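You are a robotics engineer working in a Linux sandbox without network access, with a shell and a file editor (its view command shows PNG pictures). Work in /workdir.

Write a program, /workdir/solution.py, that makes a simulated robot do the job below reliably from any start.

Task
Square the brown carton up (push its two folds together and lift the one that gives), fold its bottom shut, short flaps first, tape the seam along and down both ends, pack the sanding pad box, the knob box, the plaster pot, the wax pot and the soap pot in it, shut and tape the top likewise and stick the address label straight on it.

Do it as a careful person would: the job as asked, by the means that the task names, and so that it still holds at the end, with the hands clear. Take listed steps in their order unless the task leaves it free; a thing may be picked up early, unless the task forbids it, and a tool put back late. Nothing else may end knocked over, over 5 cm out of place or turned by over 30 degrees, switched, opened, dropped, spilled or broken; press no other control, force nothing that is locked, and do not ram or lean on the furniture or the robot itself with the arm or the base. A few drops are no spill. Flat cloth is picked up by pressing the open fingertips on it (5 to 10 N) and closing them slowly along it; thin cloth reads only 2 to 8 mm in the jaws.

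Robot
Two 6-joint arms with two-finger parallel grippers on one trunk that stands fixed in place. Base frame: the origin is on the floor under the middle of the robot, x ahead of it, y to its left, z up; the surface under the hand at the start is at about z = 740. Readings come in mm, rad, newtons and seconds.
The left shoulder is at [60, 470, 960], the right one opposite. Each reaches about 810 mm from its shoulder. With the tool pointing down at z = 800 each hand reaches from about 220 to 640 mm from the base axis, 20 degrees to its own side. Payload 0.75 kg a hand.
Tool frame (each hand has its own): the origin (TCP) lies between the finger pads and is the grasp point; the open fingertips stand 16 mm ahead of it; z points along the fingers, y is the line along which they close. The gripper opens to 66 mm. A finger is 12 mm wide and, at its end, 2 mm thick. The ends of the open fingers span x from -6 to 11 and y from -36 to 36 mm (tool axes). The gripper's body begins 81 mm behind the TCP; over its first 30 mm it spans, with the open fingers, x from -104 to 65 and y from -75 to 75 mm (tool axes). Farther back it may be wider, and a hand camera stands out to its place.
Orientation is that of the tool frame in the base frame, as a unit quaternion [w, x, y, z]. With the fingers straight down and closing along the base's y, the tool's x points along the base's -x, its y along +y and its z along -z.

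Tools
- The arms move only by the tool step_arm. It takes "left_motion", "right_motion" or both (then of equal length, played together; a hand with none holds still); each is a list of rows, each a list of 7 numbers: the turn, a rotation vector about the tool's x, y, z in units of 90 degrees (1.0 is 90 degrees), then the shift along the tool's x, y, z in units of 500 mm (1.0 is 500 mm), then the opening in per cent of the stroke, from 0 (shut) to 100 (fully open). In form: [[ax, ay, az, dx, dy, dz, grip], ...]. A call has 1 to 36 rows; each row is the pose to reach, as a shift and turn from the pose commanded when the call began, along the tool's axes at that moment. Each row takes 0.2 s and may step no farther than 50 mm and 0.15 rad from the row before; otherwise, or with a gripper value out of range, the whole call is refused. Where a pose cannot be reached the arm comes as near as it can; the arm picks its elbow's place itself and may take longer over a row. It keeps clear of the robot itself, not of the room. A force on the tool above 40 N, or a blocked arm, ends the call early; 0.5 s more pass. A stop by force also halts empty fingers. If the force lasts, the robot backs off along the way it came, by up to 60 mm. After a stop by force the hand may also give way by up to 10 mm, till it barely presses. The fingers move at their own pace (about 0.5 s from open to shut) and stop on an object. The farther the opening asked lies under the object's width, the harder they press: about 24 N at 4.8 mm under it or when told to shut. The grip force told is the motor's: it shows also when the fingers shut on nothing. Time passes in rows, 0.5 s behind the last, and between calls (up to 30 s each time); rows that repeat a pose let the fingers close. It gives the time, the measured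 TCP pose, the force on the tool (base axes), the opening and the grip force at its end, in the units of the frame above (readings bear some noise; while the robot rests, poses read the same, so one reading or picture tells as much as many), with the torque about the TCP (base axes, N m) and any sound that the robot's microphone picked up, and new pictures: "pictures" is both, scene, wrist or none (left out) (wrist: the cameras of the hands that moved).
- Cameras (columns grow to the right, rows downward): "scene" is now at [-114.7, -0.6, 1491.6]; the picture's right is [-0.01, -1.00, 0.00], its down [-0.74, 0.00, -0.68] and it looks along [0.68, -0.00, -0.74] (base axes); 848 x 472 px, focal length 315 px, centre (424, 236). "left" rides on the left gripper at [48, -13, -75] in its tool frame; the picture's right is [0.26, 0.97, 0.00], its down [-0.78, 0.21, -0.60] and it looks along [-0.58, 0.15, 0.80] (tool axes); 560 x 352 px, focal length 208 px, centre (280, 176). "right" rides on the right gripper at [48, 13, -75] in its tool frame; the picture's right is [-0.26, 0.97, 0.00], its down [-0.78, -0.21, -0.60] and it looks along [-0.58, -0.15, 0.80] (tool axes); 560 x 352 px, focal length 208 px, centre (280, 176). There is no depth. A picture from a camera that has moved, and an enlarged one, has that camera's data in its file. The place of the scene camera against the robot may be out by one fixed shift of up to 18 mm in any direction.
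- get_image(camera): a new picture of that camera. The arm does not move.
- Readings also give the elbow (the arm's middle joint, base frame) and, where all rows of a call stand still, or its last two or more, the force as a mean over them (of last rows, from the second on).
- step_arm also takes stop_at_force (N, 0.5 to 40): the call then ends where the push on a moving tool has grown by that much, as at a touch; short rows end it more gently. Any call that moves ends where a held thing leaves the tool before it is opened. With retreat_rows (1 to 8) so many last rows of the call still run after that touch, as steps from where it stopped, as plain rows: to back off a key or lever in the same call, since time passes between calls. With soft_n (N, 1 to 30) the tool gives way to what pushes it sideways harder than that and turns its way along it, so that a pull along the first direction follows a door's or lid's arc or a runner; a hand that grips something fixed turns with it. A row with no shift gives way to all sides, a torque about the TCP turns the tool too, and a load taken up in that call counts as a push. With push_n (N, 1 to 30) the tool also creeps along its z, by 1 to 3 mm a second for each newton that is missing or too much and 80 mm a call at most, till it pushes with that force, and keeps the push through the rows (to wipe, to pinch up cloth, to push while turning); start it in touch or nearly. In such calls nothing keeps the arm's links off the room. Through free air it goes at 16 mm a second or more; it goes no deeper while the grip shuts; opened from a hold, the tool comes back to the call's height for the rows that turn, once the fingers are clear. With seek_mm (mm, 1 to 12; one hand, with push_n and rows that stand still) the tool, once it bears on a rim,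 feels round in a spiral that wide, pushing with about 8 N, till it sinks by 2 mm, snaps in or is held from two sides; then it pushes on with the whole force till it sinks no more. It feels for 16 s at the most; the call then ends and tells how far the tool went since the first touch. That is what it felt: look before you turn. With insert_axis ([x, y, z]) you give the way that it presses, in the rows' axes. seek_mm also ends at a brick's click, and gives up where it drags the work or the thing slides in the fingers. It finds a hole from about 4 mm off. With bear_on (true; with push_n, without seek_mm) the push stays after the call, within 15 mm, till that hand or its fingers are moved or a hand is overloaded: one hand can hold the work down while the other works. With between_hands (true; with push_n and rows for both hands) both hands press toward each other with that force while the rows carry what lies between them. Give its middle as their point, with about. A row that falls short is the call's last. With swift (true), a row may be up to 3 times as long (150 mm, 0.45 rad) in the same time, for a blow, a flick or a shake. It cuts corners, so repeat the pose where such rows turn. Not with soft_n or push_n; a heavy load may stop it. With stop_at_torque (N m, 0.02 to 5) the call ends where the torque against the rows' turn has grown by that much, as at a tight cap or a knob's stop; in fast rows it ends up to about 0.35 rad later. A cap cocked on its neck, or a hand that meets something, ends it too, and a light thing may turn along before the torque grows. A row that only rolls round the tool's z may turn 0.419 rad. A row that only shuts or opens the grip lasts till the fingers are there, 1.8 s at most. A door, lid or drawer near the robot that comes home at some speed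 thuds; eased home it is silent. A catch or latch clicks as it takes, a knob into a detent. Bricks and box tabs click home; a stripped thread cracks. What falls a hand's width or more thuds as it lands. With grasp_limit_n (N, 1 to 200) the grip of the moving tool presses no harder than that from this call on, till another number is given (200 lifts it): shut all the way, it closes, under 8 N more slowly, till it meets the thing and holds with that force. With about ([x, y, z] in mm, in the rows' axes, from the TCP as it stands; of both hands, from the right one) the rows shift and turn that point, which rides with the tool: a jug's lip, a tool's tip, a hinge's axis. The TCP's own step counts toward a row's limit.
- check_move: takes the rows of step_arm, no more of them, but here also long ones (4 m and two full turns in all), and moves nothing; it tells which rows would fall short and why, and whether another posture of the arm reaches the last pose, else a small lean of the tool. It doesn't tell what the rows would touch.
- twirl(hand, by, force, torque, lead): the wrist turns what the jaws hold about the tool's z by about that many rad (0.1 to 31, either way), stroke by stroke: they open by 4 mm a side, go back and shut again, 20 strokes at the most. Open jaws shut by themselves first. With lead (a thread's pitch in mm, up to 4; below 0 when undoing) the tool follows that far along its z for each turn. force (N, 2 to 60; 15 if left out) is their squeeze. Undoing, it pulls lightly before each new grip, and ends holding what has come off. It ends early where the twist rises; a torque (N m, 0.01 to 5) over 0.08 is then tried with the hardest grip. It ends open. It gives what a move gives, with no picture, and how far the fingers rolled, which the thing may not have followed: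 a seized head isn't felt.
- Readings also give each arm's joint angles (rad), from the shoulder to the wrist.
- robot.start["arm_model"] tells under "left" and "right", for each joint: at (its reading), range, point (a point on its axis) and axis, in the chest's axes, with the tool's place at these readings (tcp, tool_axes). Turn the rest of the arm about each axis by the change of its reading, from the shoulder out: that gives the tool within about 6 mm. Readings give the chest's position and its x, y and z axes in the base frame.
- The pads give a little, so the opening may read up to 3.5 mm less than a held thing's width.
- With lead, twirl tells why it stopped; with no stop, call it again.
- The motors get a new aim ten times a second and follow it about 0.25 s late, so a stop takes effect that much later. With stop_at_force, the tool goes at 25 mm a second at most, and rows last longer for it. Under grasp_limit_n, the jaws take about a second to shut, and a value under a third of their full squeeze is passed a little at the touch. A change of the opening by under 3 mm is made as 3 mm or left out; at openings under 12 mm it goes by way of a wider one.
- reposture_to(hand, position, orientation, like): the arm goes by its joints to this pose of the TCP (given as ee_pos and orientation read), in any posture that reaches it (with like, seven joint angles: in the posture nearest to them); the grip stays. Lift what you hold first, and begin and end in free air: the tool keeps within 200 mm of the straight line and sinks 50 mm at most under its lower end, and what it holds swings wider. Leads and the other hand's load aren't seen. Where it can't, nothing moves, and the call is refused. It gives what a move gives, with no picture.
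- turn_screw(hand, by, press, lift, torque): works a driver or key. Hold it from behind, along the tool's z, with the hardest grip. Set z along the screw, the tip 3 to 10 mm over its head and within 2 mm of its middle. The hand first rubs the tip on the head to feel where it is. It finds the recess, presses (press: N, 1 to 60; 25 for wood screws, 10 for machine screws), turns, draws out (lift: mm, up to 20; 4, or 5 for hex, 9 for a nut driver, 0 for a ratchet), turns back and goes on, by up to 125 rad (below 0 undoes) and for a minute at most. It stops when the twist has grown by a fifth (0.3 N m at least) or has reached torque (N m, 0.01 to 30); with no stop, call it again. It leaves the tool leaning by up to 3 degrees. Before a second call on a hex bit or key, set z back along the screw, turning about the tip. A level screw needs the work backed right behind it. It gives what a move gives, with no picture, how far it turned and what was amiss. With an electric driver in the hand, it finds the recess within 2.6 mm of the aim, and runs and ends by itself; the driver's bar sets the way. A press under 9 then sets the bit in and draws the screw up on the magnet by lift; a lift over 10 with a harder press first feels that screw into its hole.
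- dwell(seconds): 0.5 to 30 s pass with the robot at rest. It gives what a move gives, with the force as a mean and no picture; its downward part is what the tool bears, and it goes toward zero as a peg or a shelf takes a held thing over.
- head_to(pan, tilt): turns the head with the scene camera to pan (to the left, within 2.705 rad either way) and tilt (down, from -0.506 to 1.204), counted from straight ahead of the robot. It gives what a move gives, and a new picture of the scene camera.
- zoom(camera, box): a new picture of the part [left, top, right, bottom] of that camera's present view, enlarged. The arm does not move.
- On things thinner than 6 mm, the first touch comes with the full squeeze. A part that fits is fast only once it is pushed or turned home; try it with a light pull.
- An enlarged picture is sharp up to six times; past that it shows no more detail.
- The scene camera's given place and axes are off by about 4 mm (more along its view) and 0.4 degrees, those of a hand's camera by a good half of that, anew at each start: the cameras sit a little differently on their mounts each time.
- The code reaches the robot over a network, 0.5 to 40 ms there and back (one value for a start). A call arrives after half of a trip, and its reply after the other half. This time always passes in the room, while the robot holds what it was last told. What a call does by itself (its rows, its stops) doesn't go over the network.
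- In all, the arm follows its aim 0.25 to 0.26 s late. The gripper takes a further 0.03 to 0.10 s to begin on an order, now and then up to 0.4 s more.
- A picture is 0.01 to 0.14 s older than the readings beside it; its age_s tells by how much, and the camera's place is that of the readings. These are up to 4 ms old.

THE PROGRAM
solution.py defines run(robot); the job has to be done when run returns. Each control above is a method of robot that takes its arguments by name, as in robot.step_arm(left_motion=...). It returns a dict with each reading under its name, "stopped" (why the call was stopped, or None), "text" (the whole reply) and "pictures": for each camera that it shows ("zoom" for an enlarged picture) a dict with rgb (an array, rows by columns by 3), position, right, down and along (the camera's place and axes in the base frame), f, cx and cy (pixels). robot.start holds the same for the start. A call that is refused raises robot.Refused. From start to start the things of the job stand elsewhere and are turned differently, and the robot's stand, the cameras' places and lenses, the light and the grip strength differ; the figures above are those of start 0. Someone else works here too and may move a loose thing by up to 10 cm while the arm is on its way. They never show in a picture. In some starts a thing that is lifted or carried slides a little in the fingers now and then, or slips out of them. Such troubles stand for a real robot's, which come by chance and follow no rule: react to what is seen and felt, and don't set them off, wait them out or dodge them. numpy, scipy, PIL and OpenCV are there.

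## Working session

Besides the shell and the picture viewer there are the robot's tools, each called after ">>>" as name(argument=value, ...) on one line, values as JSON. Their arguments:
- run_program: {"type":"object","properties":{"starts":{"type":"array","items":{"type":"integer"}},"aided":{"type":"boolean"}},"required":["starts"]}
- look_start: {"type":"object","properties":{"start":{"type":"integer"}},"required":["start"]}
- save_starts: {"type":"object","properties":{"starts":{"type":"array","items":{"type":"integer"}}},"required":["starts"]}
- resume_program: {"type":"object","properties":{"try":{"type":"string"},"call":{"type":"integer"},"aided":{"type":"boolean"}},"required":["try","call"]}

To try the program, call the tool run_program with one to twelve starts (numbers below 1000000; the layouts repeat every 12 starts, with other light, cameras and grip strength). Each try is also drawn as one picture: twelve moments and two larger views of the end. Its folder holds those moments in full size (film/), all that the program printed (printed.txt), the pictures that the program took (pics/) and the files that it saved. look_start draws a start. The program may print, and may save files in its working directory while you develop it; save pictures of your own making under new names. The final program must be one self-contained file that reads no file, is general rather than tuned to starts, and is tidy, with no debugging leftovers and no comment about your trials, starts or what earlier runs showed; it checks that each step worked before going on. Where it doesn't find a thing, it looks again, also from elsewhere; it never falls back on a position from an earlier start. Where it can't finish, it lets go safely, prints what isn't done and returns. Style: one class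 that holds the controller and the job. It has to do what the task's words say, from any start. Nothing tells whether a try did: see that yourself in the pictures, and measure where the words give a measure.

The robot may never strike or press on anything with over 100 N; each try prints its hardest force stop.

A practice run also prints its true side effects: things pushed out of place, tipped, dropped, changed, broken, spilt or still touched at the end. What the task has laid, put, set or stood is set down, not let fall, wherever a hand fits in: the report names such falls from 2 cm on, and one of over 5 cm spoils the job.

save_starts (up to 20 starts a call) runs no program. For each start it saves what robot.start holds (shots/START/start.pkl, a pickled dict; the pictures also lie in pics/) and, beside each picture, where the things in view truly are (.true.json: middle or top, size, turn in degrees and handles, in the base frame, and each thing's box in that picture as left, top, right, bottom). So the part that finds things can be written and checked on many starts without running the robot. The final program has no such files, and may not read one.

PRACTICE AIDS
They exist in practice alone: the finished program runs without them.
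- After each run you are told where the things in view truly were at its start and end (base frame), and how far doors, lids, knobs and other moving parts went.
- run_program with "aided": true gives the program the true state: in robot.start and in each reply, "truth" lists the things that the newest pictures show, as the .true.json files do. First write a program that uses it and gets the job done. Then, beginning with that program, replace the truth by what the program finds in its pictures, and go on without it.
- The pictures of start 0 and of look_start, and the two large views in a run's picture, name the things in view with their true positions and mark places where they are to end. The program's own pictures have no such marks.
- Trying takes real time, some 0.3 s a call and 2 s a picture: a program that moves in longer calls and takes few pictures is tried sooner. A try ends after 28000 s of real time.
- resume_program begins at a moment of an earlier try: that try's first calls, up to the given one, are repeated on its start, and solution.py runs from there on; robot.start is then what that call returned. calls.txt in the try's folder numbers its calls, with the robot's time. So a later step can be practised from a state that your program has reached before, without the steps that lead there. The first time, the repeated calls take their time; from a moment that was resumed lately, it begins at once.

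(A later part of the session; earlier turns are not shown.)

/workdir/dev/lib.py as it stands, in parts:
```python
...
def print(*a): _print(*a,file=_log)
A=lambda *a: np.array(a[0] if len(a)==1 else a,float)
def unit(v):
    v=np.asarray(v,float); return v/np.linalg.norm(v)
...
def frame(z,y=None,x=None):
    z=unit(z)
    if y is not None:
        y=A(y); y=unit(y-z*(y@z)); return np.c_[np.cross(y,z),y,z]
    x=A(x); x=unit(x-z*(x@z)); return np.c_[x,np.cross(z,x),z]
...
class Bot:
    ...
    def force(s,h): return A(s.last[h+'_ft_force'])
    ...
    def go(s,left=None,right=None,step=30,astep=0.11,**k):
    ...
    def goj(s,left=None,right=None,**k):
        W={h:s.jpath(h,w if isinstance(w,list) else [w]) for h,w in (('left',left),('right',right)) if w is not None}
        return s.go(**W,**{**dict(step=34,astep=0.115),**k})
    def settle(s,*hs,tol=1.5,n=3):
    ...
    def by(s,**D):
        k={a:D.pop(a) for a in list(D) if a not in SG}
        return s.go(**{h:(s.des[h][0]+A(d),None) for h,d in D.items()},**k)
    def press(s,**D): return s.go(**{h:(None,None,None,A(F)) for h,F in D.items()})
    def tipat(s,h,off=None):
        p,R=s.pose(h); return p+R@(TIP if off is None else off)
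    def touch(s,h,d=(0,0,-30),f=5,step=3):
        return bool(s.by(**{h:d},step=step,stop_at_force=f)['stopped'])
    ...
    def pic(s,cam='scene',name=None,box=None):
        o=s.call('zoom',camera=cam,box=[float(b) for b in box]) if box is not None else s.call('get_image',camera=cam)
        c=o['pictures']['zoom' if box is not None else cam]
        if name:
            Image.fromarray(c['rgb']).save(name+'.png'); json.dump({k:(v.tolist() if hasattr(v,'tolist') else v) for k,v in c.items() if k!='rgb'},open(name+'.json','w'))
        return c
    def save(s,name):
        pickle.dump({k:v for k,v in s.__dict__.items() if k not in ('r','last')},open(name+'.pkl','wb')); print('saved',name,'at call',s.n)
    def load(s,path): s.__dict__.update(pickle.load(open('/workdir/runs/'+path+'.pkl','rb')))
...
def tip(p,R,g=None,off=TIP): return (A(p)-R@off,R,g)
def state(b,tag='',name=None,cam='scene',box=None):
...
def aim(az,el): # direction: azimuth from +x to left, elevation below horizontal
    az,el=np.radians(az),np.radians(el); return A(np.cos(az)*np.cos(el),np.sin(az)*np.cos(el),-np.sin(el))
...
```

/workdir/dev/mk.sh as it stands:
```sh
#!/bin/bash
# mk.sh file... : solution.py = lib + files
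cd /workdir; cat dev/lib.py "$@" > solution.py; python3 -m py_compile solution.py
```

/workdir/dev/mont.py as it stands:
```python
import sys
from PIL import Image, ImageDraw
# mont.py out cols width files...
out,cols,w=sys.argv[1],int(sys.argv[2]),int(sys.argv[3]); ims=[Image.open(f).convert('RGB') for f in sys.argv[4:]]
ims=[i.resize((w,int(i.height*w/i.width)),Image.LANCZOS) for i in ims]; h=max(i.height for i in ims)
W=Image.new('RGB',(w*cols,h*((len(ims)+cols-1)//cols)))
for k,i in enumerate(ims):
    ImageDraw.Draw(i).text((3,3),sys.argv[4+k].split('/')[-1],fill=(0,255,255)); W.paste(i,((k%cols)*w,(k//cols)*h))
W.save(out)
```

View /workdir/tmp/a.png

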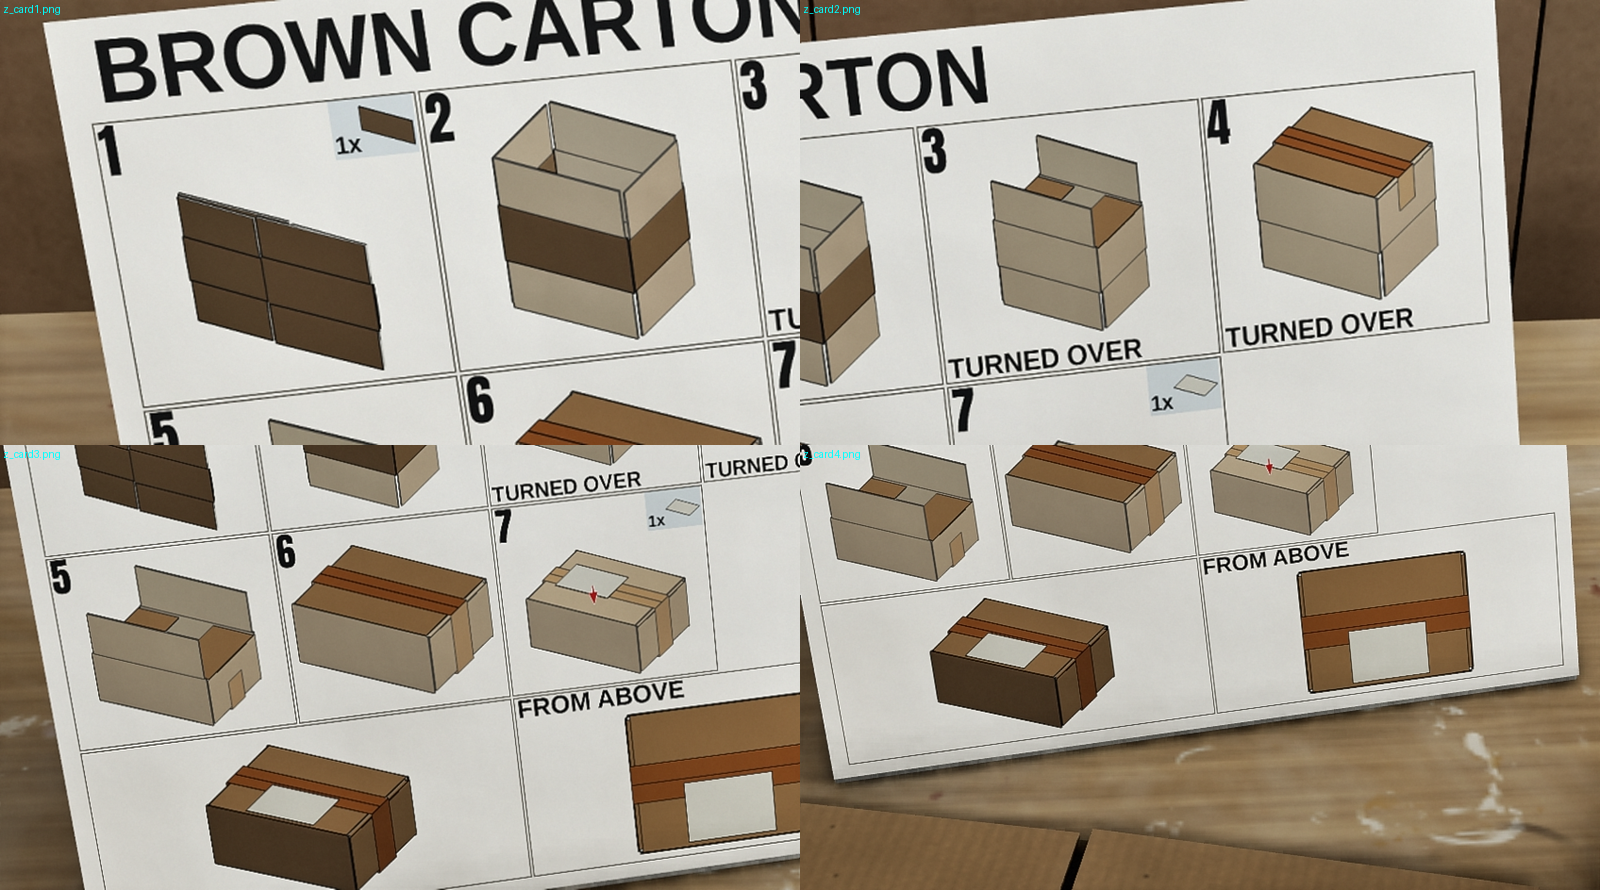

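```bash
cd /workdir && cat > dev/e1.py <<'EOF'
def run(robot):
    b=Bot(robot)
    RL=frame(aim(-90,75),y=Y); RR=frame(aim(90,75),y=Y)
    OL=A(2,33,16); OR=A(2,-33,16); x=435
    L=lambda y,z: tip([x,y,z],RL,100,OL); Rr=lambda y,z: tip([x,y,z],RR,100,OR)
    b.goj(left=[L(208,860)],right=[Rr(-219,860)])
    b.go(left=L(208,765),right=Rr(-219,765)); b.settle('left','right')
    def rp(t): 
        print(f'[{b.n}]',t,'L',b.tipat('left',OL),b.force('left').round(),'R',b.tipat('right',OR),b.force('right').round(),b.last['left_grip_width'],b.last['right_grip_width'])
    rp('above')
    b.touch('left',f=9); rp('lt'); zl=b.tipat('left',OL)[2]
    b.touch('right',f=9); rp('rt'); zr=b.tipat('right',OR)[2]
    b.go(left=L(208,zl+12),right=Rr(-219,zr+18))
    b.go(left=L(208,zl+3.5),right=Rr(-219,zr+10.5),step=4); b.settle('left','right',tol=.8); rp('hover')
    b.save('s0')
    b.pic('left','l0'); b.pic('right','r0')
    b.go(left=L(199,zl+3.5),right=Rr(-210,zr+10.5),step=3); rp('in')
    b.press(left=[0,-12,0],right=[0,12,0]); rp('12'); state(b,'','v0',box=[270,190,510,330])
    b.by(right=[0,0,15],step=5); rp('lift'); state(b,'','v1',box=[270,190,510,330])
    for F in (20,28,34,40):
        b.press(left=[0,-F,-F*.05],right=[0,F,F*.05]); rp(F); state(b,'',f'w{F}',box=[270,190,510,330])
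    b.pic('left','l1'); b.pic('right','r1')
EOF
dev/mk.sh dev/e1.py
```

```text
(no output)
```

>>> run_program(starts=[6], aided=true)

```text
start 6: the program ran to its end; ended at 24 s after 29 calls; force stops 0; side effects: parcel left is still touched; picture: runs/014_start6/film.png
truly, at the start (base frame, mm): brown carton middle [435.0, 80.0, 742.0], turned -90.0 degrees; sanding pad box middle [567.0, 392.0, 766.0], turned 114.0 degrees; brown carton inside top [390.0, 80.0, 828.0], turned -90.0 degrees; knob box middle [665.0, 388.0, 769.0], turned 114.0 degrees; plaster pot middle [502.0, 317.0, 780.0], turned 114.0 degrees; wax pot middle [630.0, 466.0, 769.0], turned 114.0 degrees; soap pot middle [467.0, 396.0, 783.0], turned 114.0 degrees; address label middle [439.0, -445.0, 815.0], turned -90.0 degrees; brown carton back bottom flap middle [341.0, -90.0, 752.0], turned to 0.0 degrees (shut 90.0, open 0.0); brown carton back wall middle [435.0, -90.0, 752.0], turned to 178.0 degrees (shut 90.0, open 0.0); brown carton front bottom flap middle [341.0, 80.0, 742.0], turned to 0.0 degrees (shut 90.0, open 0.0); brown carton left bottom flap middle [345.0, 115.0, 749.0], turned to 0.0 degrees (shut 90.0, open 0.0); brown carton back top flap middle [529.0, -90.0, 752.0], turned to 0.0 degrees (shut 90.0, open 0.0); brown carton left wall middle [435.0, 115.0, 749.0], turned to 2.0 degrees (shut 90.0, open 0.0); brown carton front top flap middle [529.0, 80.0, 742.0], turned to 0.0 degrees (shut 90.0, open 0.0); brown carton left top flap middle [525.0, 115.0, 749.0], turned to 0.0 degrees (shut 90.0, open 0.0)
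truly, at the end (base frame, mm): brown carton middle [392.0, -25.0, 745.0], turned -66.0 degrees; sanding pad box middle [567.0, 392.0, 766.0], turned 114.0 degrees; brown carton inside top [352.0, -45.0, 832.0], turned -66.0 degrees; knob box middle [665.0, 388.0, 769.0], turned 114.0 degrees; plaster pot middle [502.0, 317.0, 780.0], turned 114.0 degrees; wax pot middle [630.0, 466.0, 769.0], turned 114.0 degrees; soap pot middle [467.0, 396.0, 783.0], turned 114.0 degrees; address label middle [439.0, -445.0, 815.0], turned -90.0 degrees; brown carton left wall middle [377.0, 7.0, 753.0], turned to 2.0 degrees (shut 90.0, open 0.0); brown carton front bottom flap middle [306.0, -64.0, 745.0], turned to 0.0 degrees (shut 90.0, open 0.0); brown carton left bottom flap middle [295.0, -30.0, 753.0], turned to 0.0 degrees (shut 90.0, open 0.0); brown carton left top flap middle [459.0, 43.0, 753.0], turned to 0.0 degrees (shut 90.0, open 0.0); brown carton front top flap middle [477.0, 13.0, 745.0], turned to 0.0 degrees (shut 90.0, open 0.0); brown carton back bottom flap middle [375.0, -219.0, 751.0], turned to 0.0 degrees (shut 90.0, open 0.0); brown carton back wall middle [461.0, -181.0, 751.0], turned to 178.0 degrees (shut 90.0, open 0.0); brown carton back top flap middle [547.0, -143.0, 751.0], turned to 0.0 degrees (shut 90.0, open 0.0)
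truly, parts that move: brown carton back bottom flap turns from 90 (shut) to 0 (open) degrees: 0 at the start, 0 to 0 on the way, 0 at the end; brown carton back wall turns from 90 (shut) to 0 (open) degrees: 178 at the start, 178 to 178 on the way, 178 at the end; brown carton front bottom flap turns from 90 (shut) to 0 (open) degrees: 0 at the start, 0 to 0 on the way, 0 at the end; brown carton left bottom flap turns from 90 (shut) to 0 (open) degrees: 0 at the start, 0 to 0 on the way, 0 at the end; brown carton back top flap turns from 90 (shut) to 0 (open) degrees: 0 at the start, 0 to 0 on the way, 0 at the end; brown carton left wall turns from 90 (shut) to 0 (open) degrees: 2 at the start, 2 to 2 on the way, 2 at the end; brown carton front top flap turns from 90 (shut) to 0 (open) degrees: 0 at the start, 0 to 0 on the way, 0 at the end; brown carton left top flap turns from 90 (shut) to 0 (open) degrees: 0 at the start, 0 to 0 on the way, 0 at the end
```

```bash
cd /workdir && cat runs/014_start6/log.txt; cd runs/014_start6; python3 ../../dev/mont.py ../../tmp/a.png 3 560 l0.png r0.png v0.png v1.png w20.png w40.png
```

```text
[5] above L [434.2 208.4 764.8] [-0. -1. -3.] R [ 434.2 -218.2  763.9] [ 0. -0.  2.] 65.9 65.9
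   STOPPED stopped in row 10 (left hand): the force on the tool changed by as much as was asked; the commanded pose now lies on the row's line, as far along as the tool got
[6] lt L [435.6 207.9 741.5] [-2.  1.  1.] R [ 433.7 -218.5  763.4] [-0.  0.  1.] 65.9 65.9
   STOPPED stopped in row 9 (right hand): the force on the tool changed by as much as was asked; the commanded pose now lies on the row's line, as far along as the tool got
[7] rt L [434.9 208.2 741.5] [-1.  2.  0.] R [ 433.5 -210.9  751.4] [ 0.  1. -2.] 65.9 65.9
[12] hover L [435.2 208.3 744.5] [-5.  3.  2.] R [ 434.  -219.1  761.4] [ 1.  1. -4.] 65.9 65.9
saved s0 at call 12
[15] in L [436.6 201.2 744.4] [-6.  5.  2.] R [ 436.7 -211.3  763.6] [-4. -4.  1.] 65.9 65.9
[16] 12 L [412.7 162.9 747.4] [-4.  5.  2.] R [ 411.9 -171.3  765. ] [-3. -2.  0.] 65.9 65.9
      carton [423.0, 39.0, 743.0] yaw -84.0 tilt 1 in [379.0, 34.0, 830.0] -84.0 bbf:0 btf:0 bw:178 fbf:0 lbf:0 ltf:0 lw:2 rbf:0
[18] lift L [412.7 161.9 747.7] [-3.  4.  2.] R [ 413.2 -168.7  782. ] [ 1. -0. -3.] 65.9 65.9
      carton [424.0, 39.0, 743.0] yaw -84.0 tilt 1 in [379.0, 33.0, 830.0] -84.0 bbf:0 btf:0 bw:178 fbf:0 lbf:0 ltf:0 lw:2 rbf:0
[20] 20 L [395.  137.1 749.5] [-3.  4.  1.] R [ 394.4 -141.7  787.8] [ 1.  1. -4.] 65.9 65.9
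      carton [414.0, 14.0, 744.0] yaw -80.0 tilt 1 in [370.0, 5.0, 831.0] -80.0 bbf:0 bw:178 fbf:0 ftf:0 lbf:0 ltf:0 lw:2 rbf:0
[22] 28 L [376.5 120.7 750.1] [-6.  8.  2.] R [ 376.3 -116.9  791.3] [ 0.  1. -2.] 65.9 65.9
      carton [405.0, 0.0, 744.0] yaw -75.0 tilt 1 in [363.0, -13.0, 831.0] -75.0 bbf:0 bw:178 fbf:0 ftf:0 lbf:0 ltf:0 lw:2 rbf:0
[24] 34 L [359.5 101.5 750.9] [-4.  8.  0.] R [360.4 -97.9 793.3] [ 2.  0. -3.] 65.9 65.9
      carton [400.0, -16.0, 745.0] yaw -69.0 tilt 1 in [359.0, -34.0, 831.0] -69.0 bbf:0 bw:178 fbf:0 ftf:0 lbf:0 ltf:0 lw:2 rbf:0
[26] 40 L [346.9  91.1 751.3] [-6. 10.  1.] R [345.8 -78.8 798.7] [-1.  0. -4.] 65.9 65.9
      carton [392.0, -24.0, 745.0] yaw -66.0 tilt 1 in [352.0, -44.0, 832.0] -66.0 bbf:0 btf:0 bw:178 fbf:0 ftf:0 lbf:0 ltf:0 lw:2
```

View /workdir/tmp/a.png

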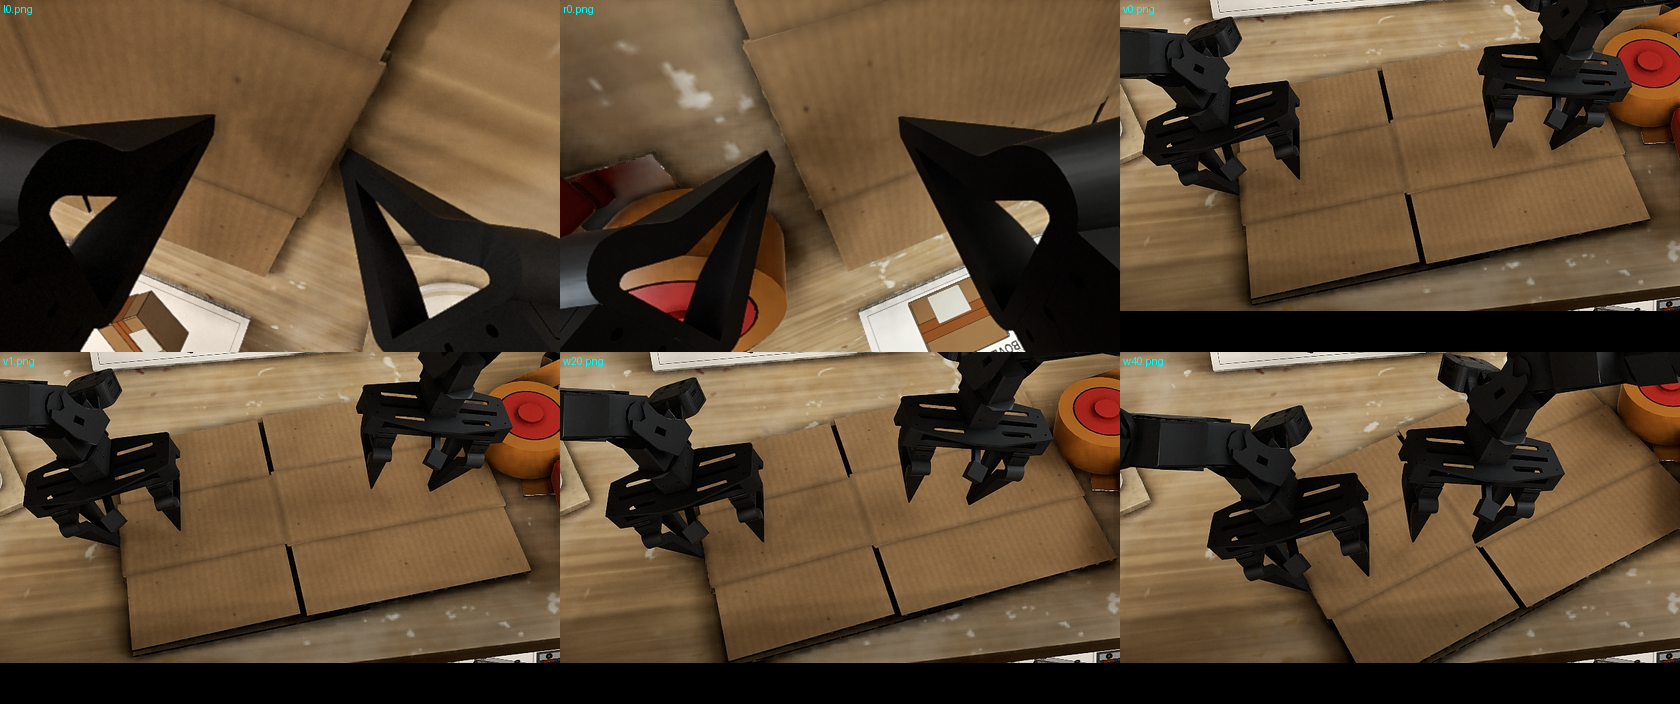

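```bash
cd /workdir && cat > dev/e1.py <<'EOF'
def run(robot):
    b=Bot(robot)
    RL=frame(aim(-90,75),y=Y); RR=frame(aim(90,75),y=Y)
    OL=A(2,33,16); OR=A(2,-33,16); x=402
    L=lambda y,z: tip([x,y,z],RL,100,OL); Rr=lambda y,z: tip([x,y,z],RR,100,OR)
    b.goj(left=[L(208,860)],right=[Rr(-219,860)])
    b.go(left=L(208,765),right=Rr(-219,765)); b.settle('left','right')
    def rp(t): 
        print(f'[{b.n}]',t,'L',b.tipat('left',OL),b.force('left').round(),'R',b.tipat('right',OR),b.force('right').round(),b.last['left_grip_width'],b.last['right_grip_width'])
    rp('above')
    b.touch('right',f=9); rp('rt'); zr=b.tipat('right',OR)[2]; zl=741.5
    b.go(left=L(208,zl+12),right=Rr(-219,zr+18))
    b.go(left=L(208,zl+3.5),right=Rr(-219,zr+9.5),step=4); b.settle('left','right',tol=.8); rp('hover')
    b.save('s0')
    b.go(left=L(199,zl+3.5),right=Rr(-210,zr+8.5),step=3); rp('in')
    b.pic('left','l0'); b.pic('right','r0')
    b.press(left=[0,-4,0],right=[0,4,0]); rp('4')
    b.press(left=[0,-12,0],right=[0,12,0]); rp('12'); state(b,'','v0',box=[270,190,510,330])
    b.by(right=[0,0,15],step=5); rp('lift'); state(b,'','v1',box=[270,190,510,330])
    for F in (20,28,34,40):
        b.press(left=[0,-F,-F*.05],right=[0,F,F*.05]); rp(F); state(b,'',f'w{F}',box=[270,190,510,330])
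        if b.truth['brown carton left wall']['now']>10: break
    b.pic('left','l1'); b.pic('right','r1')
EOF
dev/mk.sh dev/e1.py
```

```text
(no output)
```

>>> run_program(starts=[6], aided=true)

```text
start 6: the program ran to its end; ended at 21 s after 26 calls; force stops 0; side effects: parcel back is still touched; parcel left is still touched; picture: runs/015_start6/film.png
truly, at the start (base frame, mm): brown carton middle [435.0, 80.0, 742.0], turned -90.0 degrees; sanding pad box middle [567.0, 392.0, 766.0], turned 114.0 degrees; brown carton inside top [390.0, 80.0, 828.0], turned -90.0 degrees; knob box middle [665.0, 388.0, 769.0], turned 114.0 degrees; plaster pot middle [502.0, 317.0, 780.0], turned 114.0 degrees; wax pot middle [630.0, 466.0, 769.0], turned 114.0 degrees; soap pot middle [467.0, 396.0, 783.0], turned 114.0 degrees; address label middle [439.0, -445.0, 815.0], turned -90.0 degrees; brown carton back bottom flap middle [341.0, -90.0, 752.0], turned to 0.0 degrees (shut 90.0, open 0.0); brown carton back wall middle [435.0, -90.0, 752.0], turned to 178.0 degrees (shut 90.0, open 0.0); brown carton front bottom flap middle [341.0, 80.0, 742.0], turned to 0.0 degrees (shut 90.0, open 0.0); brown carton left bottom flap middle [345.0, 115.0, 749.0], turned to 0.0 degrees (shut 90.0, open 0.0); brown carton back top flap middle [529.0, -90.0, 752.0], turned to 0.0 degrees (shut 90.0, open 0.0); brown carton left wall middle [435.0, 115.0, 749.0], turned to 2.0 degrees (shut 90.0, open 0.0); brown carton front top flap middle [529.0, 80.0, 742.0], turned to 0.0 degrees (shut 90.0, open 0.0); brown carton left top flap middle [525.0, 115.0, 749.0], turned to 0.0 degrees (shut 90.0, open 0.0)
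truly, at the end (base frame, mm): brown carton middle [428.0, 77.0, 742.0], turned -90.0 degrees; sanding pad box middle [567.0, 392.0, 766.0], turned 114.0 degrees; brown carton inside top [384.0, 78.0, 829.0], turned -90.0 degrees; knob box middle [665.0, 388.0, 769.0], turned 114.0 degrees; plaster pot middle [502.0, 317.0, 780.0], turned 114.0 degrees; wax pot middle [630.0, 466.0, 769.0], turned 114.0 degrees; soap pot middle [467.0, 396.0, 783.0], turned 114.0 degrees; address label middle [439.0, -445.0, 815.0], turned -90.0 degrees; brown carton left wall middle [429.0, 113.0, 753.0], turned to 5.0 degrees (shut 90.0, open 0.0); brown carton left bottom flap middle [339.0, 113.0, 753.0], turned to 0.0 degrees (shut 90.0, open 0.0); brown carton right bottom flap middle [337.0, -127.0, 749.0], turned to -0.0 degrees (shut 90.0, open 0.0); brown carton back wall middle [427.0, -92.0, 760.0], turned to 175.0 degrees (shut 90.0, open 0.0); brown carton front bottom flap middle [334.0, 78.0, 742.0], turned to 0.1 degrees (shut 90.0, open 0.0); brown carton back bottom flap middle [333.0, -91.0, 760.0], turned to 0.0 degrees (shut 90.0, open 0.0); brown carton left top flap middle [518.0, 112.0, 753.0], turned to 0.0 degrees (shut 90.0, open 0.0); red tape gun middle [454.0, -300.0, 769.0], turned 0.0 degrees
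truly, parts that move: brown carton back bottom flap turns from 90 (shut) to 0 (open) degrees: 0 at the start, 0 to 0 on the way, 0 at the end; brown carton back wall turns from 90 (shut) to 0 (open) degrees: 178 at the start, 174.1 to 178 on the way, 175 at the end; brown carton front bottom flap turns from 90 (shut) to 0 (open) degrees: 0 at the start, 0 to 0.1 on the way, 0.1 at the end; brown carton left bottom flap turns from 90 (shut) to 0 (open) degrees: 0 at the start, 0 to 0 on the way, 0 at the end; brown carton back top flap turns from 90 (shut) to 0 (open) degrees: 0 at the start, 0 to 0 on the way, 0 at the end; brown carton left wall turns from 90 (shut) to 0 (open) degrees: 2 at the start, 2 to 6 on the way, 5 at the end; brown carton front top flap turns from 90 (shut) to 0 (open) degrees: 0 at the start, 0 to 0 on the way, 0 at the end; brown carton left top flap turns from 90 (shut) to 0 (open) degrees: 0 at the start, 0 to 0 on the way, 0 at the end
```

```bash
cd /workdir && cat runs/015_start6/log.txt; cd runs/015_start6; python3 ../../dev/mont.py ../../tmp/a.png 3 560 l0.png r0.png v1.png l1.png r1.png $(ls w*.png | tail -1)
```

```text
[2] above L [402.8 209.  764.3] [ 2. -1.  2.] R [ 400.9 -218.   765.1] [1. 1. 2.] 65.9 65.9
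   STOPPED stopped in row 10 (right hand): the force on the tool changed by as much as was asked; the commanded pose now lies on the row's line, as far along as the tool got
[3] rt L [401.8 209.6 763.3] [-0.  1.  0.] R [ 400.6 -218.1  740.3] [ 1. -0.  5.] 65.9 65.9
[8] hover L [400.4 208.4 745.2] [-4.  3.  1.] R [ 401.  -218.9  748.7] [ 0.  2. -4.] 65.9 65.9
saved s0 at call 8
[9] in L [403.5 202.9 745.9] [-5.  5.  2.] R [ 402.6 -211.1  748.8] [-5. -4.  3.] 65.9 65.9
[12] 4 L [402.2 201.4 746. ] [-3. 10.  2.] R [ 401.9 -210.6  749.2] [-4. -8.  3.] 65.9 65.9
[13] 12 L [401.1 201.5 746.1] [-2. 20.  4.] R [ 402.  -210.4  749.3] [ -1. -19.   4.] 66.2 66.2
      carton [434.0, 77.0, 742.0] yaw -90.0 tilt 0 in [389.0, 77.0, 829.0] -90.0 bbf:0 bw:178 fbf:0 lbf:0 ltf:0 lw:2 rbf:0
[15] lift L [400.6 201.3 745.9] [-4. 21.  4.] R [ 399.8 -210.   759.8] [  2. -17.  -4.] 66.2 66.2
      carton [433.0, 77.0, 742.0] yaw -90.0 tilt 0 in [388.0, 77.0, 828.0] -90.0 bbf:0 bw:174 fbf:0 lbf:0 ltf:0 lw:6 rbf:0
[17] 20 L [400.6 201.6 745.8] [-3. 33.  5.] R [ 399.1 -209.9  761.1] [  3. -30.  -2.] 66.2 66.2
      carton [432.0, 77.0, 742.0] yaw -90.0 tilt 0 in [388.0, 77.0, 828.0] -90.0 bbf:0 bw:174 fbf:0 lbf:0 ltf:0 lw:6 rbf:0
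[19] 28 L [400.1 201.4 745.7] [ 3. 12.  2.] R [ 397.6 -210.1  760.7] [  4. -10.   0.] 65.9 65.9
      carton [431.0, 77.0, 742.0] yaw -90.0 tilt 0 in [387.0, 77.0, 828.0] -90.0 bbf:0 bw:174 fbf:0 lbf:0 ltf:0 lw:6 rbf:0
[21] 34 L [399.  201.5 745.2] [ 6. 18.  6.] R [ 393.7 -210.4  758.9] [  4. -18.   0.] 66.2 66.2
      carton [430.0, 77.0, 742.0] yaw -91.0 tilt 0 in [385.0, 77.0, 828.0] -91.0 bbf:0 bw:175 fbf:0 lbf:0 ltf:0 lw:5 rbf:0
[23] 40 L [397.2 201.6 744.7] [ 9. 25.  7.] R [ 392.7 -209.7  758.6] [  4. -28.   2.] 66.2 66.2
      carton [428.0, 77.0, 742.0] yaw -91.0 tilt 0 in [384.0, 77.0, 828.0] -91.0 bbf:0 bw:175 fbf:0 lbf:0 ltf:0 lw:5 rbf:0
```

View /workdir/tmp/a.png

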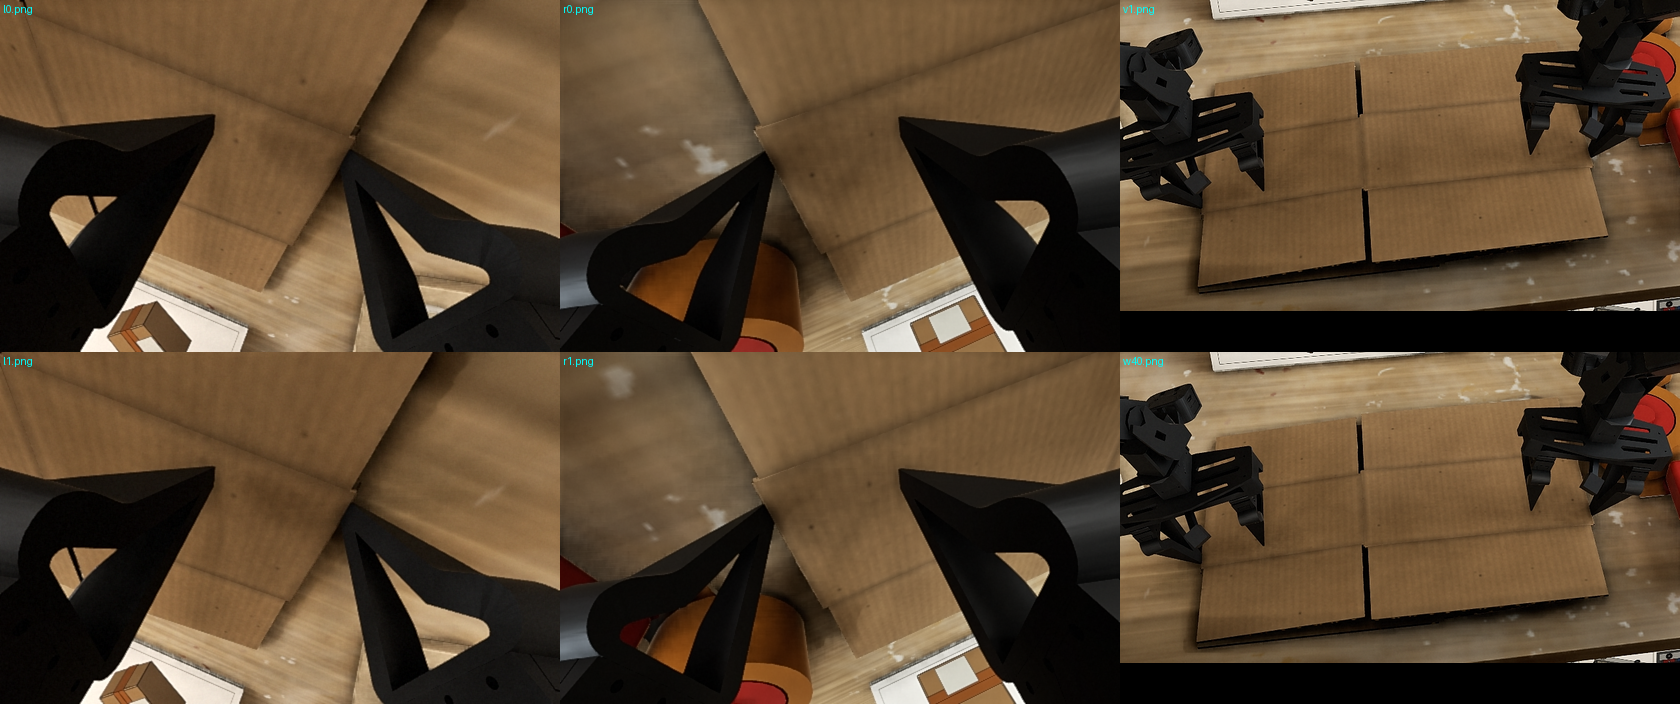

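```bash
cd /workdir
sed -n 14,24p runs/015_start6/calls.txt | cut -c1-250
cat > dev/e1.py <<'EOF'
def run(robot):
    b=Bot(robot); b.load('015_start6/s0'); x=402; zl=741.5; zr=740.3
    def L(y,z,lean=15,g=100): return tip([x,y,z],frame(aim(-90,90-lean),y=Y),g,A(2,.33*g,16))
    RR=frame(aim(90,75),y=Y); OR=A(2,-33,16)
    Rr=lambda y,z: tip([x,y,z],RR,100,OR)
    def rp(t): 
        print(f'[{b.n}]',t,'L',b.tipat('left',A(2,b.last['left_grip_width']/2,16)),b.force('left').round(),'R',b.tipat('right',OR),b.force('right').round())
    box=[270,150,510,330]
    b.go(left=L(199,zl+3.5),right=Rr(-210,zr+8.5),step=3); rp('in')
    b.press(left=[0,-4,0],right=[0,4,0]); b.press(left=[0,-10,0],right=[0,10,0]); rp('10')
    def W(th,P,lean,g=100):
        t=np.radians(th); c,s=np.cos(t),np.sin(t)
        yh=max(-225+62*c/s if 170*s>62 else -215+170*c,-100); yh=min(yh,-42)
        d=unit([0,240+170*c,-170*s])
        return dict(left=(*L(yh+240+2*s,zl+4,lean,g),-P*Y),right=(*Rr(yh-170*c,zr+3+170*s),P*d))
    for th,P,lean,g in ((7,10,15,100),(12,5,22,100),(20,3,30,100),(30,1.5,40,100),(35,1,46,100),(35,1,46,0),(50,0,46,0),(70,0,46,0),(90,0,46,0)):
        b.go(**W(th,P,lean,g),step=8); rp(th); state(b,'',f'v{th}',box=box)
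    b.save('s1')
    for th in (90,105,120):
        b.go(**W(th,0,46,0),step=8); rp(th); state(b,'',None,box=box)
        b.go(**W(th-40,0,46,0),step=8); rp('back'); state(b,'',f'w{th}',box=box)
EOF
dev/mk.sh dev/e1.py
```

```text
14 14.2 s zoom
15 15.6 s step_arm
16 15.6 s zoom
17 16.7 s step_arm
18 16.7 s zoom
19 18.4 s step_arm
20 18.4 s zoom
21 19.3 s step_arm
22 19.3 s zoom
23 20.2 s step_arm
24 20.2 s zoom
```

>>> resume_program(try="015_start6", call=8, aided=true)

```text
start 6: the program ran to its end; ended at 50 s after 33 calls; force stops 0; side effects: parcel left is still touched; picture: runs/016_start6/film.png
truly, at the start (base frame, mm): brown carton middle [435.0, 80.0, 742.0], turned -90.0 degrees; sanding pad box middle [567.0, 392.0, 766.0], turned 114.0 degrees; brown carton inside top [390.0, 80.0, 828.0], turned -90.0 degrees; knob box middle [665.0, 388.0, 769.0], turned 114.0 degrees; plaster pot middle [502.0, 317.0, 780.0], turned 114.0 degrees; wax pot middle [630.0, 466.0, 769.0], turned 114.0 degrees; soap pot middle [467.0, 396.0, 783.0], turned 114.0 degrees; address label middle [439.0, -445.0, 815.0], turned -90.0 degrees; brown carton back bottom flap middle [341.0, -90.0, 752.0], turned to 0.0 degrees (shut 90.0, open 0.0); brown carton back wall middle [435.0, -90.0, 752.0], turned to 178.0 degrees (shut 90.0, open 0.0); brown carton front bottom flap middle [341.0, 80.0, 742.0], turned to 0.0 degrees (shut 90.0, open 0.0); brown carton left bottom flap middle [345.0, 115.0, 749.0], turned to 0.0 degrees (shut 90.0, open 0.0); brown carton back top flap middle [529.0, -90.0, 752.0], turned to 0.0 degrees (shut 90.0, open 0.0); brown carton left wall middle [435.0, 115.0, 749.0], turned to 2.0 degrees (shut 90.0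, open 0.0); brown carton front top flap middle [529.0, 80.0, 742.0], turned to 0.0 degrees (shut 90.0, open 0.0); brown carton left top flap middle [525.0, 115.0, 749.0], turned to 0.0 degrees (shut 90.0, open 0.0)
truly, at the end (base frame, mm): brown carton middle [439.0, 47.0, 756.0], turned -90.0 degrees; sanding pad box middle [567.0, 392.0, 766.0], turned 114.0 degrees; brown carton inside top [394.0, 57.0, 842.0], turned -90.0 degrees; knob box middle [665.0, 388.0, 769.0], turned 114.0 degrees; plaster pot middle [502.0, 317.0, 780.0], turned 114.0 degrees; wax pot middle [630.0, 466.0, 769.0], turned 114.0 degrees; soap pot middle [467.0, 396.0, 783.0], turned 114.0 degrees; address label middle [439.0, -445.0, 815.0], turned -90.0 degrees; brown carton left wall middle [438.0, 82.0, 758.0], turned to 2.0 degrees (shut 90.0, open 0.0); brown carton left bottom flap middle [349.0, 82.0, 758.0], turned to -0.0 degrees (shut 90.0, open 0.0); brown carton front bottom flap middle [345.0, 46.0, 756.0], turned to 0.2 degrees (shut 90.0, open 0.0); brown carton left top flap middle [528.0, 82.0, 759.0], turned to 0.0 degrees (shut 90.0, open 0.0); brown carton back wall middle [439.0, -121.0, 786.0], turned to 178.0 degrees (shut 90.0, open 0.0); brown carton back bottom flap middle [345.0, -121.0, 786.0], turned to 0.2 degrees (shut 90.0, open 0.0); brown carton front top flap middle [532.0, 47.0, 756.0], turned to 0.2 degrees (shut 90.0, open 0.0); brown carton right bottom flap middle [349.0, -157.0, 783.0], turned to -0.2 degrees (shut 90.0, open 0.0)
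truly, parts that move: brown carton back bottom flap turns from 90 (shut) to 0 (open) degrees: 0 at the start, 0 to 0.2 on the way, 0.2 at the end; brown carton back wall turns from 90 (shut) to 0 (open) degrees: 178 at the start, 172.3 to 178 on the way, 178 at the end; brown carton front bottom flap turns from 90 (shut) to 0 (open) degrees: 0 at the start, 0 to 0.3 on the way, 0.2 at the end; brown carton left bottom flap turns from 90 (shut) to 0 (open) degrees: 0 at the start, 0 to 0 on the way, -0 at the end; brown carton back top flap turns from 90 (shut) to 0 (open) degrees: 0 at the start, 0 to 0 on the way, 0 at the end; brown carton left wall turns from 90 (shut) to 0 (open) degrees: 2 at the start, 2 to 7.7 on the way, 2 at the end; brown carton front top flap turns from 90 (shut) to 0 (open) degrees: 0 at the start, 0 to 0.2 on the way, 0.2 at the end; brown carton left top flap turns from 90 (shut) to 0 (open) degrees: 0 at the start, 0 to 0 on the way, 0 at the end
```

```bash
cd /workdir && cat runs/016_start6/log.txt; cd runs/016_start6; python3 ../../dev/mont.py ../../tmp/a.png 3 500 v12.png v30.png v35.png v70.png v90.png w90.png w105.png w120.png
```

```text
[9] in L [403.5 202.9 745.9] [-6.  4.  1.] R [ 402.7 -211.1  748.9] [-4. -4.  2.]
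[11] 10 L [401.8 201.5 745.8] [-3. 18.  3.] R [ 401.9 -210.7  748.7] [ -1. -16.   2.]
[12] 7 L [401.  199.  745.8] [-6. 20.  5.] R [ 396.1 -212.7  760.6] [  4. -10.  -3.]
      carton [432.0, 74.0, 742.0] yaw -90.0 tilt 0 in [388.0, 75.0, 828.0] -90.0 bbf:0 bw:174 fbf:0 lbf:0 ltf:0 lw:6 rbf:0
[14] 12 L [402.2 192.  745.5] [ 6.  3. -3.] R [ 399.5 -216.7  776.2] [-1. -6. -4.]
      carton [433.0, 70.0, 745.0] yaw -90.0 tilt 1 in [389.0, 72.0, 831.0] -90.0 bbf:0 bw:172 fbf:0 lbf:0 ltf:0 lw:8 rbf:0
[16] 20 L [403.4 187.3 746.8] [ 5. -0. -2.] R [ 401.  -217.2  799.4] [-0. -4. -4.]
      carton [434.0, 67.0, 752.0] yaw -90.0 tilt 5 in [389.0, 74.0, 838.0] -90.0 bbf:0 bw:172 fbf:0 lbf:0 ltf:0 lw:8 rbf:0
[18] 30 L [411.7 148.8 748.2] [-6.  8.  6.] R [ 401.6 -250.8  826.1] [ 4.  1. -3.]
      carton [438.0, 29.0, 760.0] yaw -90.0 tilt 9 in [393.0, 43.0, 845.0] -90.0 bbf:0 bw:173 fbf:0 lbf:0 ltf:0 lw:7 rbf:0
[20] 35 L [412.8 146.8 749.6] [2. 2. 4.] R [ 404.9 -249.5  840.1] [ 0. -7. -3.]
      carton [438.0, 29.0, 764.0] yaw -90.0 tilt 11 in [393.0, 45.0, 849.0] -90.0 bbf:0 bw:173 fbf:0 lbf:0 ltf:0 lw:7 rbf:0
[22] 35 L [406.8 129.2 759.5] [ 3. -5.  9.] R [ 398.4 -236.5  841.5] [-1. -0. -3.]
      carton [438.0, 42.0, 756.0] yaw -90.0 tilt 7 in [393.0, 52.0, 842.0] -90.0 bbf:0 bw:178 fbf:0 lbf:0 ltf:0 lw:2 rbf:0
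[24] 50 L [406.5 130.3 759.7] [ 2. -6.  9.] R [ 401.4 -211.2  872.1] [-0.  1. -4.]
      carton [438.0, 43.0, 756.0] yaw -90.0 tilt 7 in [393.0, 53.0, 842.0] -90.0 bbf:0 bw:178 fbf:0 ftf:0 lbf:0 ltf:0 lw:2 rbf:0
[26] 70 L [406.9 131.  759.4] [ 0. -5.  9.] R [ 401.4 -159.4  902.2] [-5. -4. -1.]
      carton [438.0, 44.0, 756.0] yaw -90.0 tilt 7 in [393.0, 54.0, 842.0] -90.0 bbf:0 bw:178 fbf:0 ftf:0 lbf:0 ltf:0 lw:2 rbf:0
[28] 90 L [407.  131.7 759.3] [ 1. -3. 10.] R [ 403.2 -103.   911.6] [-5. -6. -2.]
      carton [438.0, 44.0, 756.0] yaw -90.0 tilt 7 in [393.0, 54.0, 842.0] -90.0 bbf:0 bw:178 fbf:0 ftf:0 lbf:0 ltf:0 lw:2 rbf:0
saved s1 at call 29
[30] 90 L [407.  131.9 759.3] [ 1. -4. 10.] R [ 403.3 -102.8  911.6] [-5. -5. -1.]
      carton [438.0, 44.0, 756.0] yaw -90.0 tilt 7 in [393.0, 55.0, 842.0] -90.0 bbf:0 bw:178 fbf:0 ftf:0 lbf:0 ltf:0 lw:2 rbf:0
[32] back L [407.1 132.3 759.5] [-1. -1. 10.] R [ 401.6 -209.4  873. ] [ 6.  4. -1.]
      carton [438.0, 45.0, 756.0] yaw -90.0 tilt 7 in [393.0, 55.0, 842.0] -90.0 bbf:0 bw:178 fbf:0 ftf:0 lbf:0 ltf:0 lw:2 rbf:0
[34] 105 L [407.4 132.8 759.4] [ 2. -3. 11.] R [402.4 -58.8 905.2] [-6. -7. -1.]
      carton [438.0, 45.0, 756.0] yaw -90.0 tilt 7 in [393.0, 56.0, 842.0] -90.0 bbf:0 bw:178 fbf:0 ftf:0 lbf:0 ltf:0 lw:2 rbf:0
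[36] back L [407.6 133.4 759.2] [ 1. -2. 10.] R [ 401.8 -172.8  895.3] [ 6.  5. -0.]
      carton [438.0, 46.0, 756.0] yaw -90.0 tilt 7 in [394.0, 56.0, 842.0] -90.0 bbf:0 bw:178 fbf:0 ftf:0 lbf:0 ltf:0 lw:2 rbf:0
[38] 120 L [407.7 133.9 759.2] [ 2. -1. 11.] R [403.1 -18.  887.3] [-7. -9. -1.]
      carton [438.0, 46.0, 756.0] yaw -90.0 tilt 7 in [394.0, 56.0, 842.0] -90.0 bbf:0 bw:178 fbf:0 ftf:0 lbf:0 ltf:0 lw:2 rbf:0
[40] back L [407.9 133.9 759.6] [ 1. -3. 11.] R [ 401.3 -129.8  907.3] [ 6.  6. -0.]
      carton [439.0, 47.0, 756.0] yaw -90.0 tilt 7 in [394.0, 57.0, 842.0] -90.0 bbf:0 bw:178 fbf:0 ftf:0 lbf:0 ltf:0 lw:2 rbf:0
```

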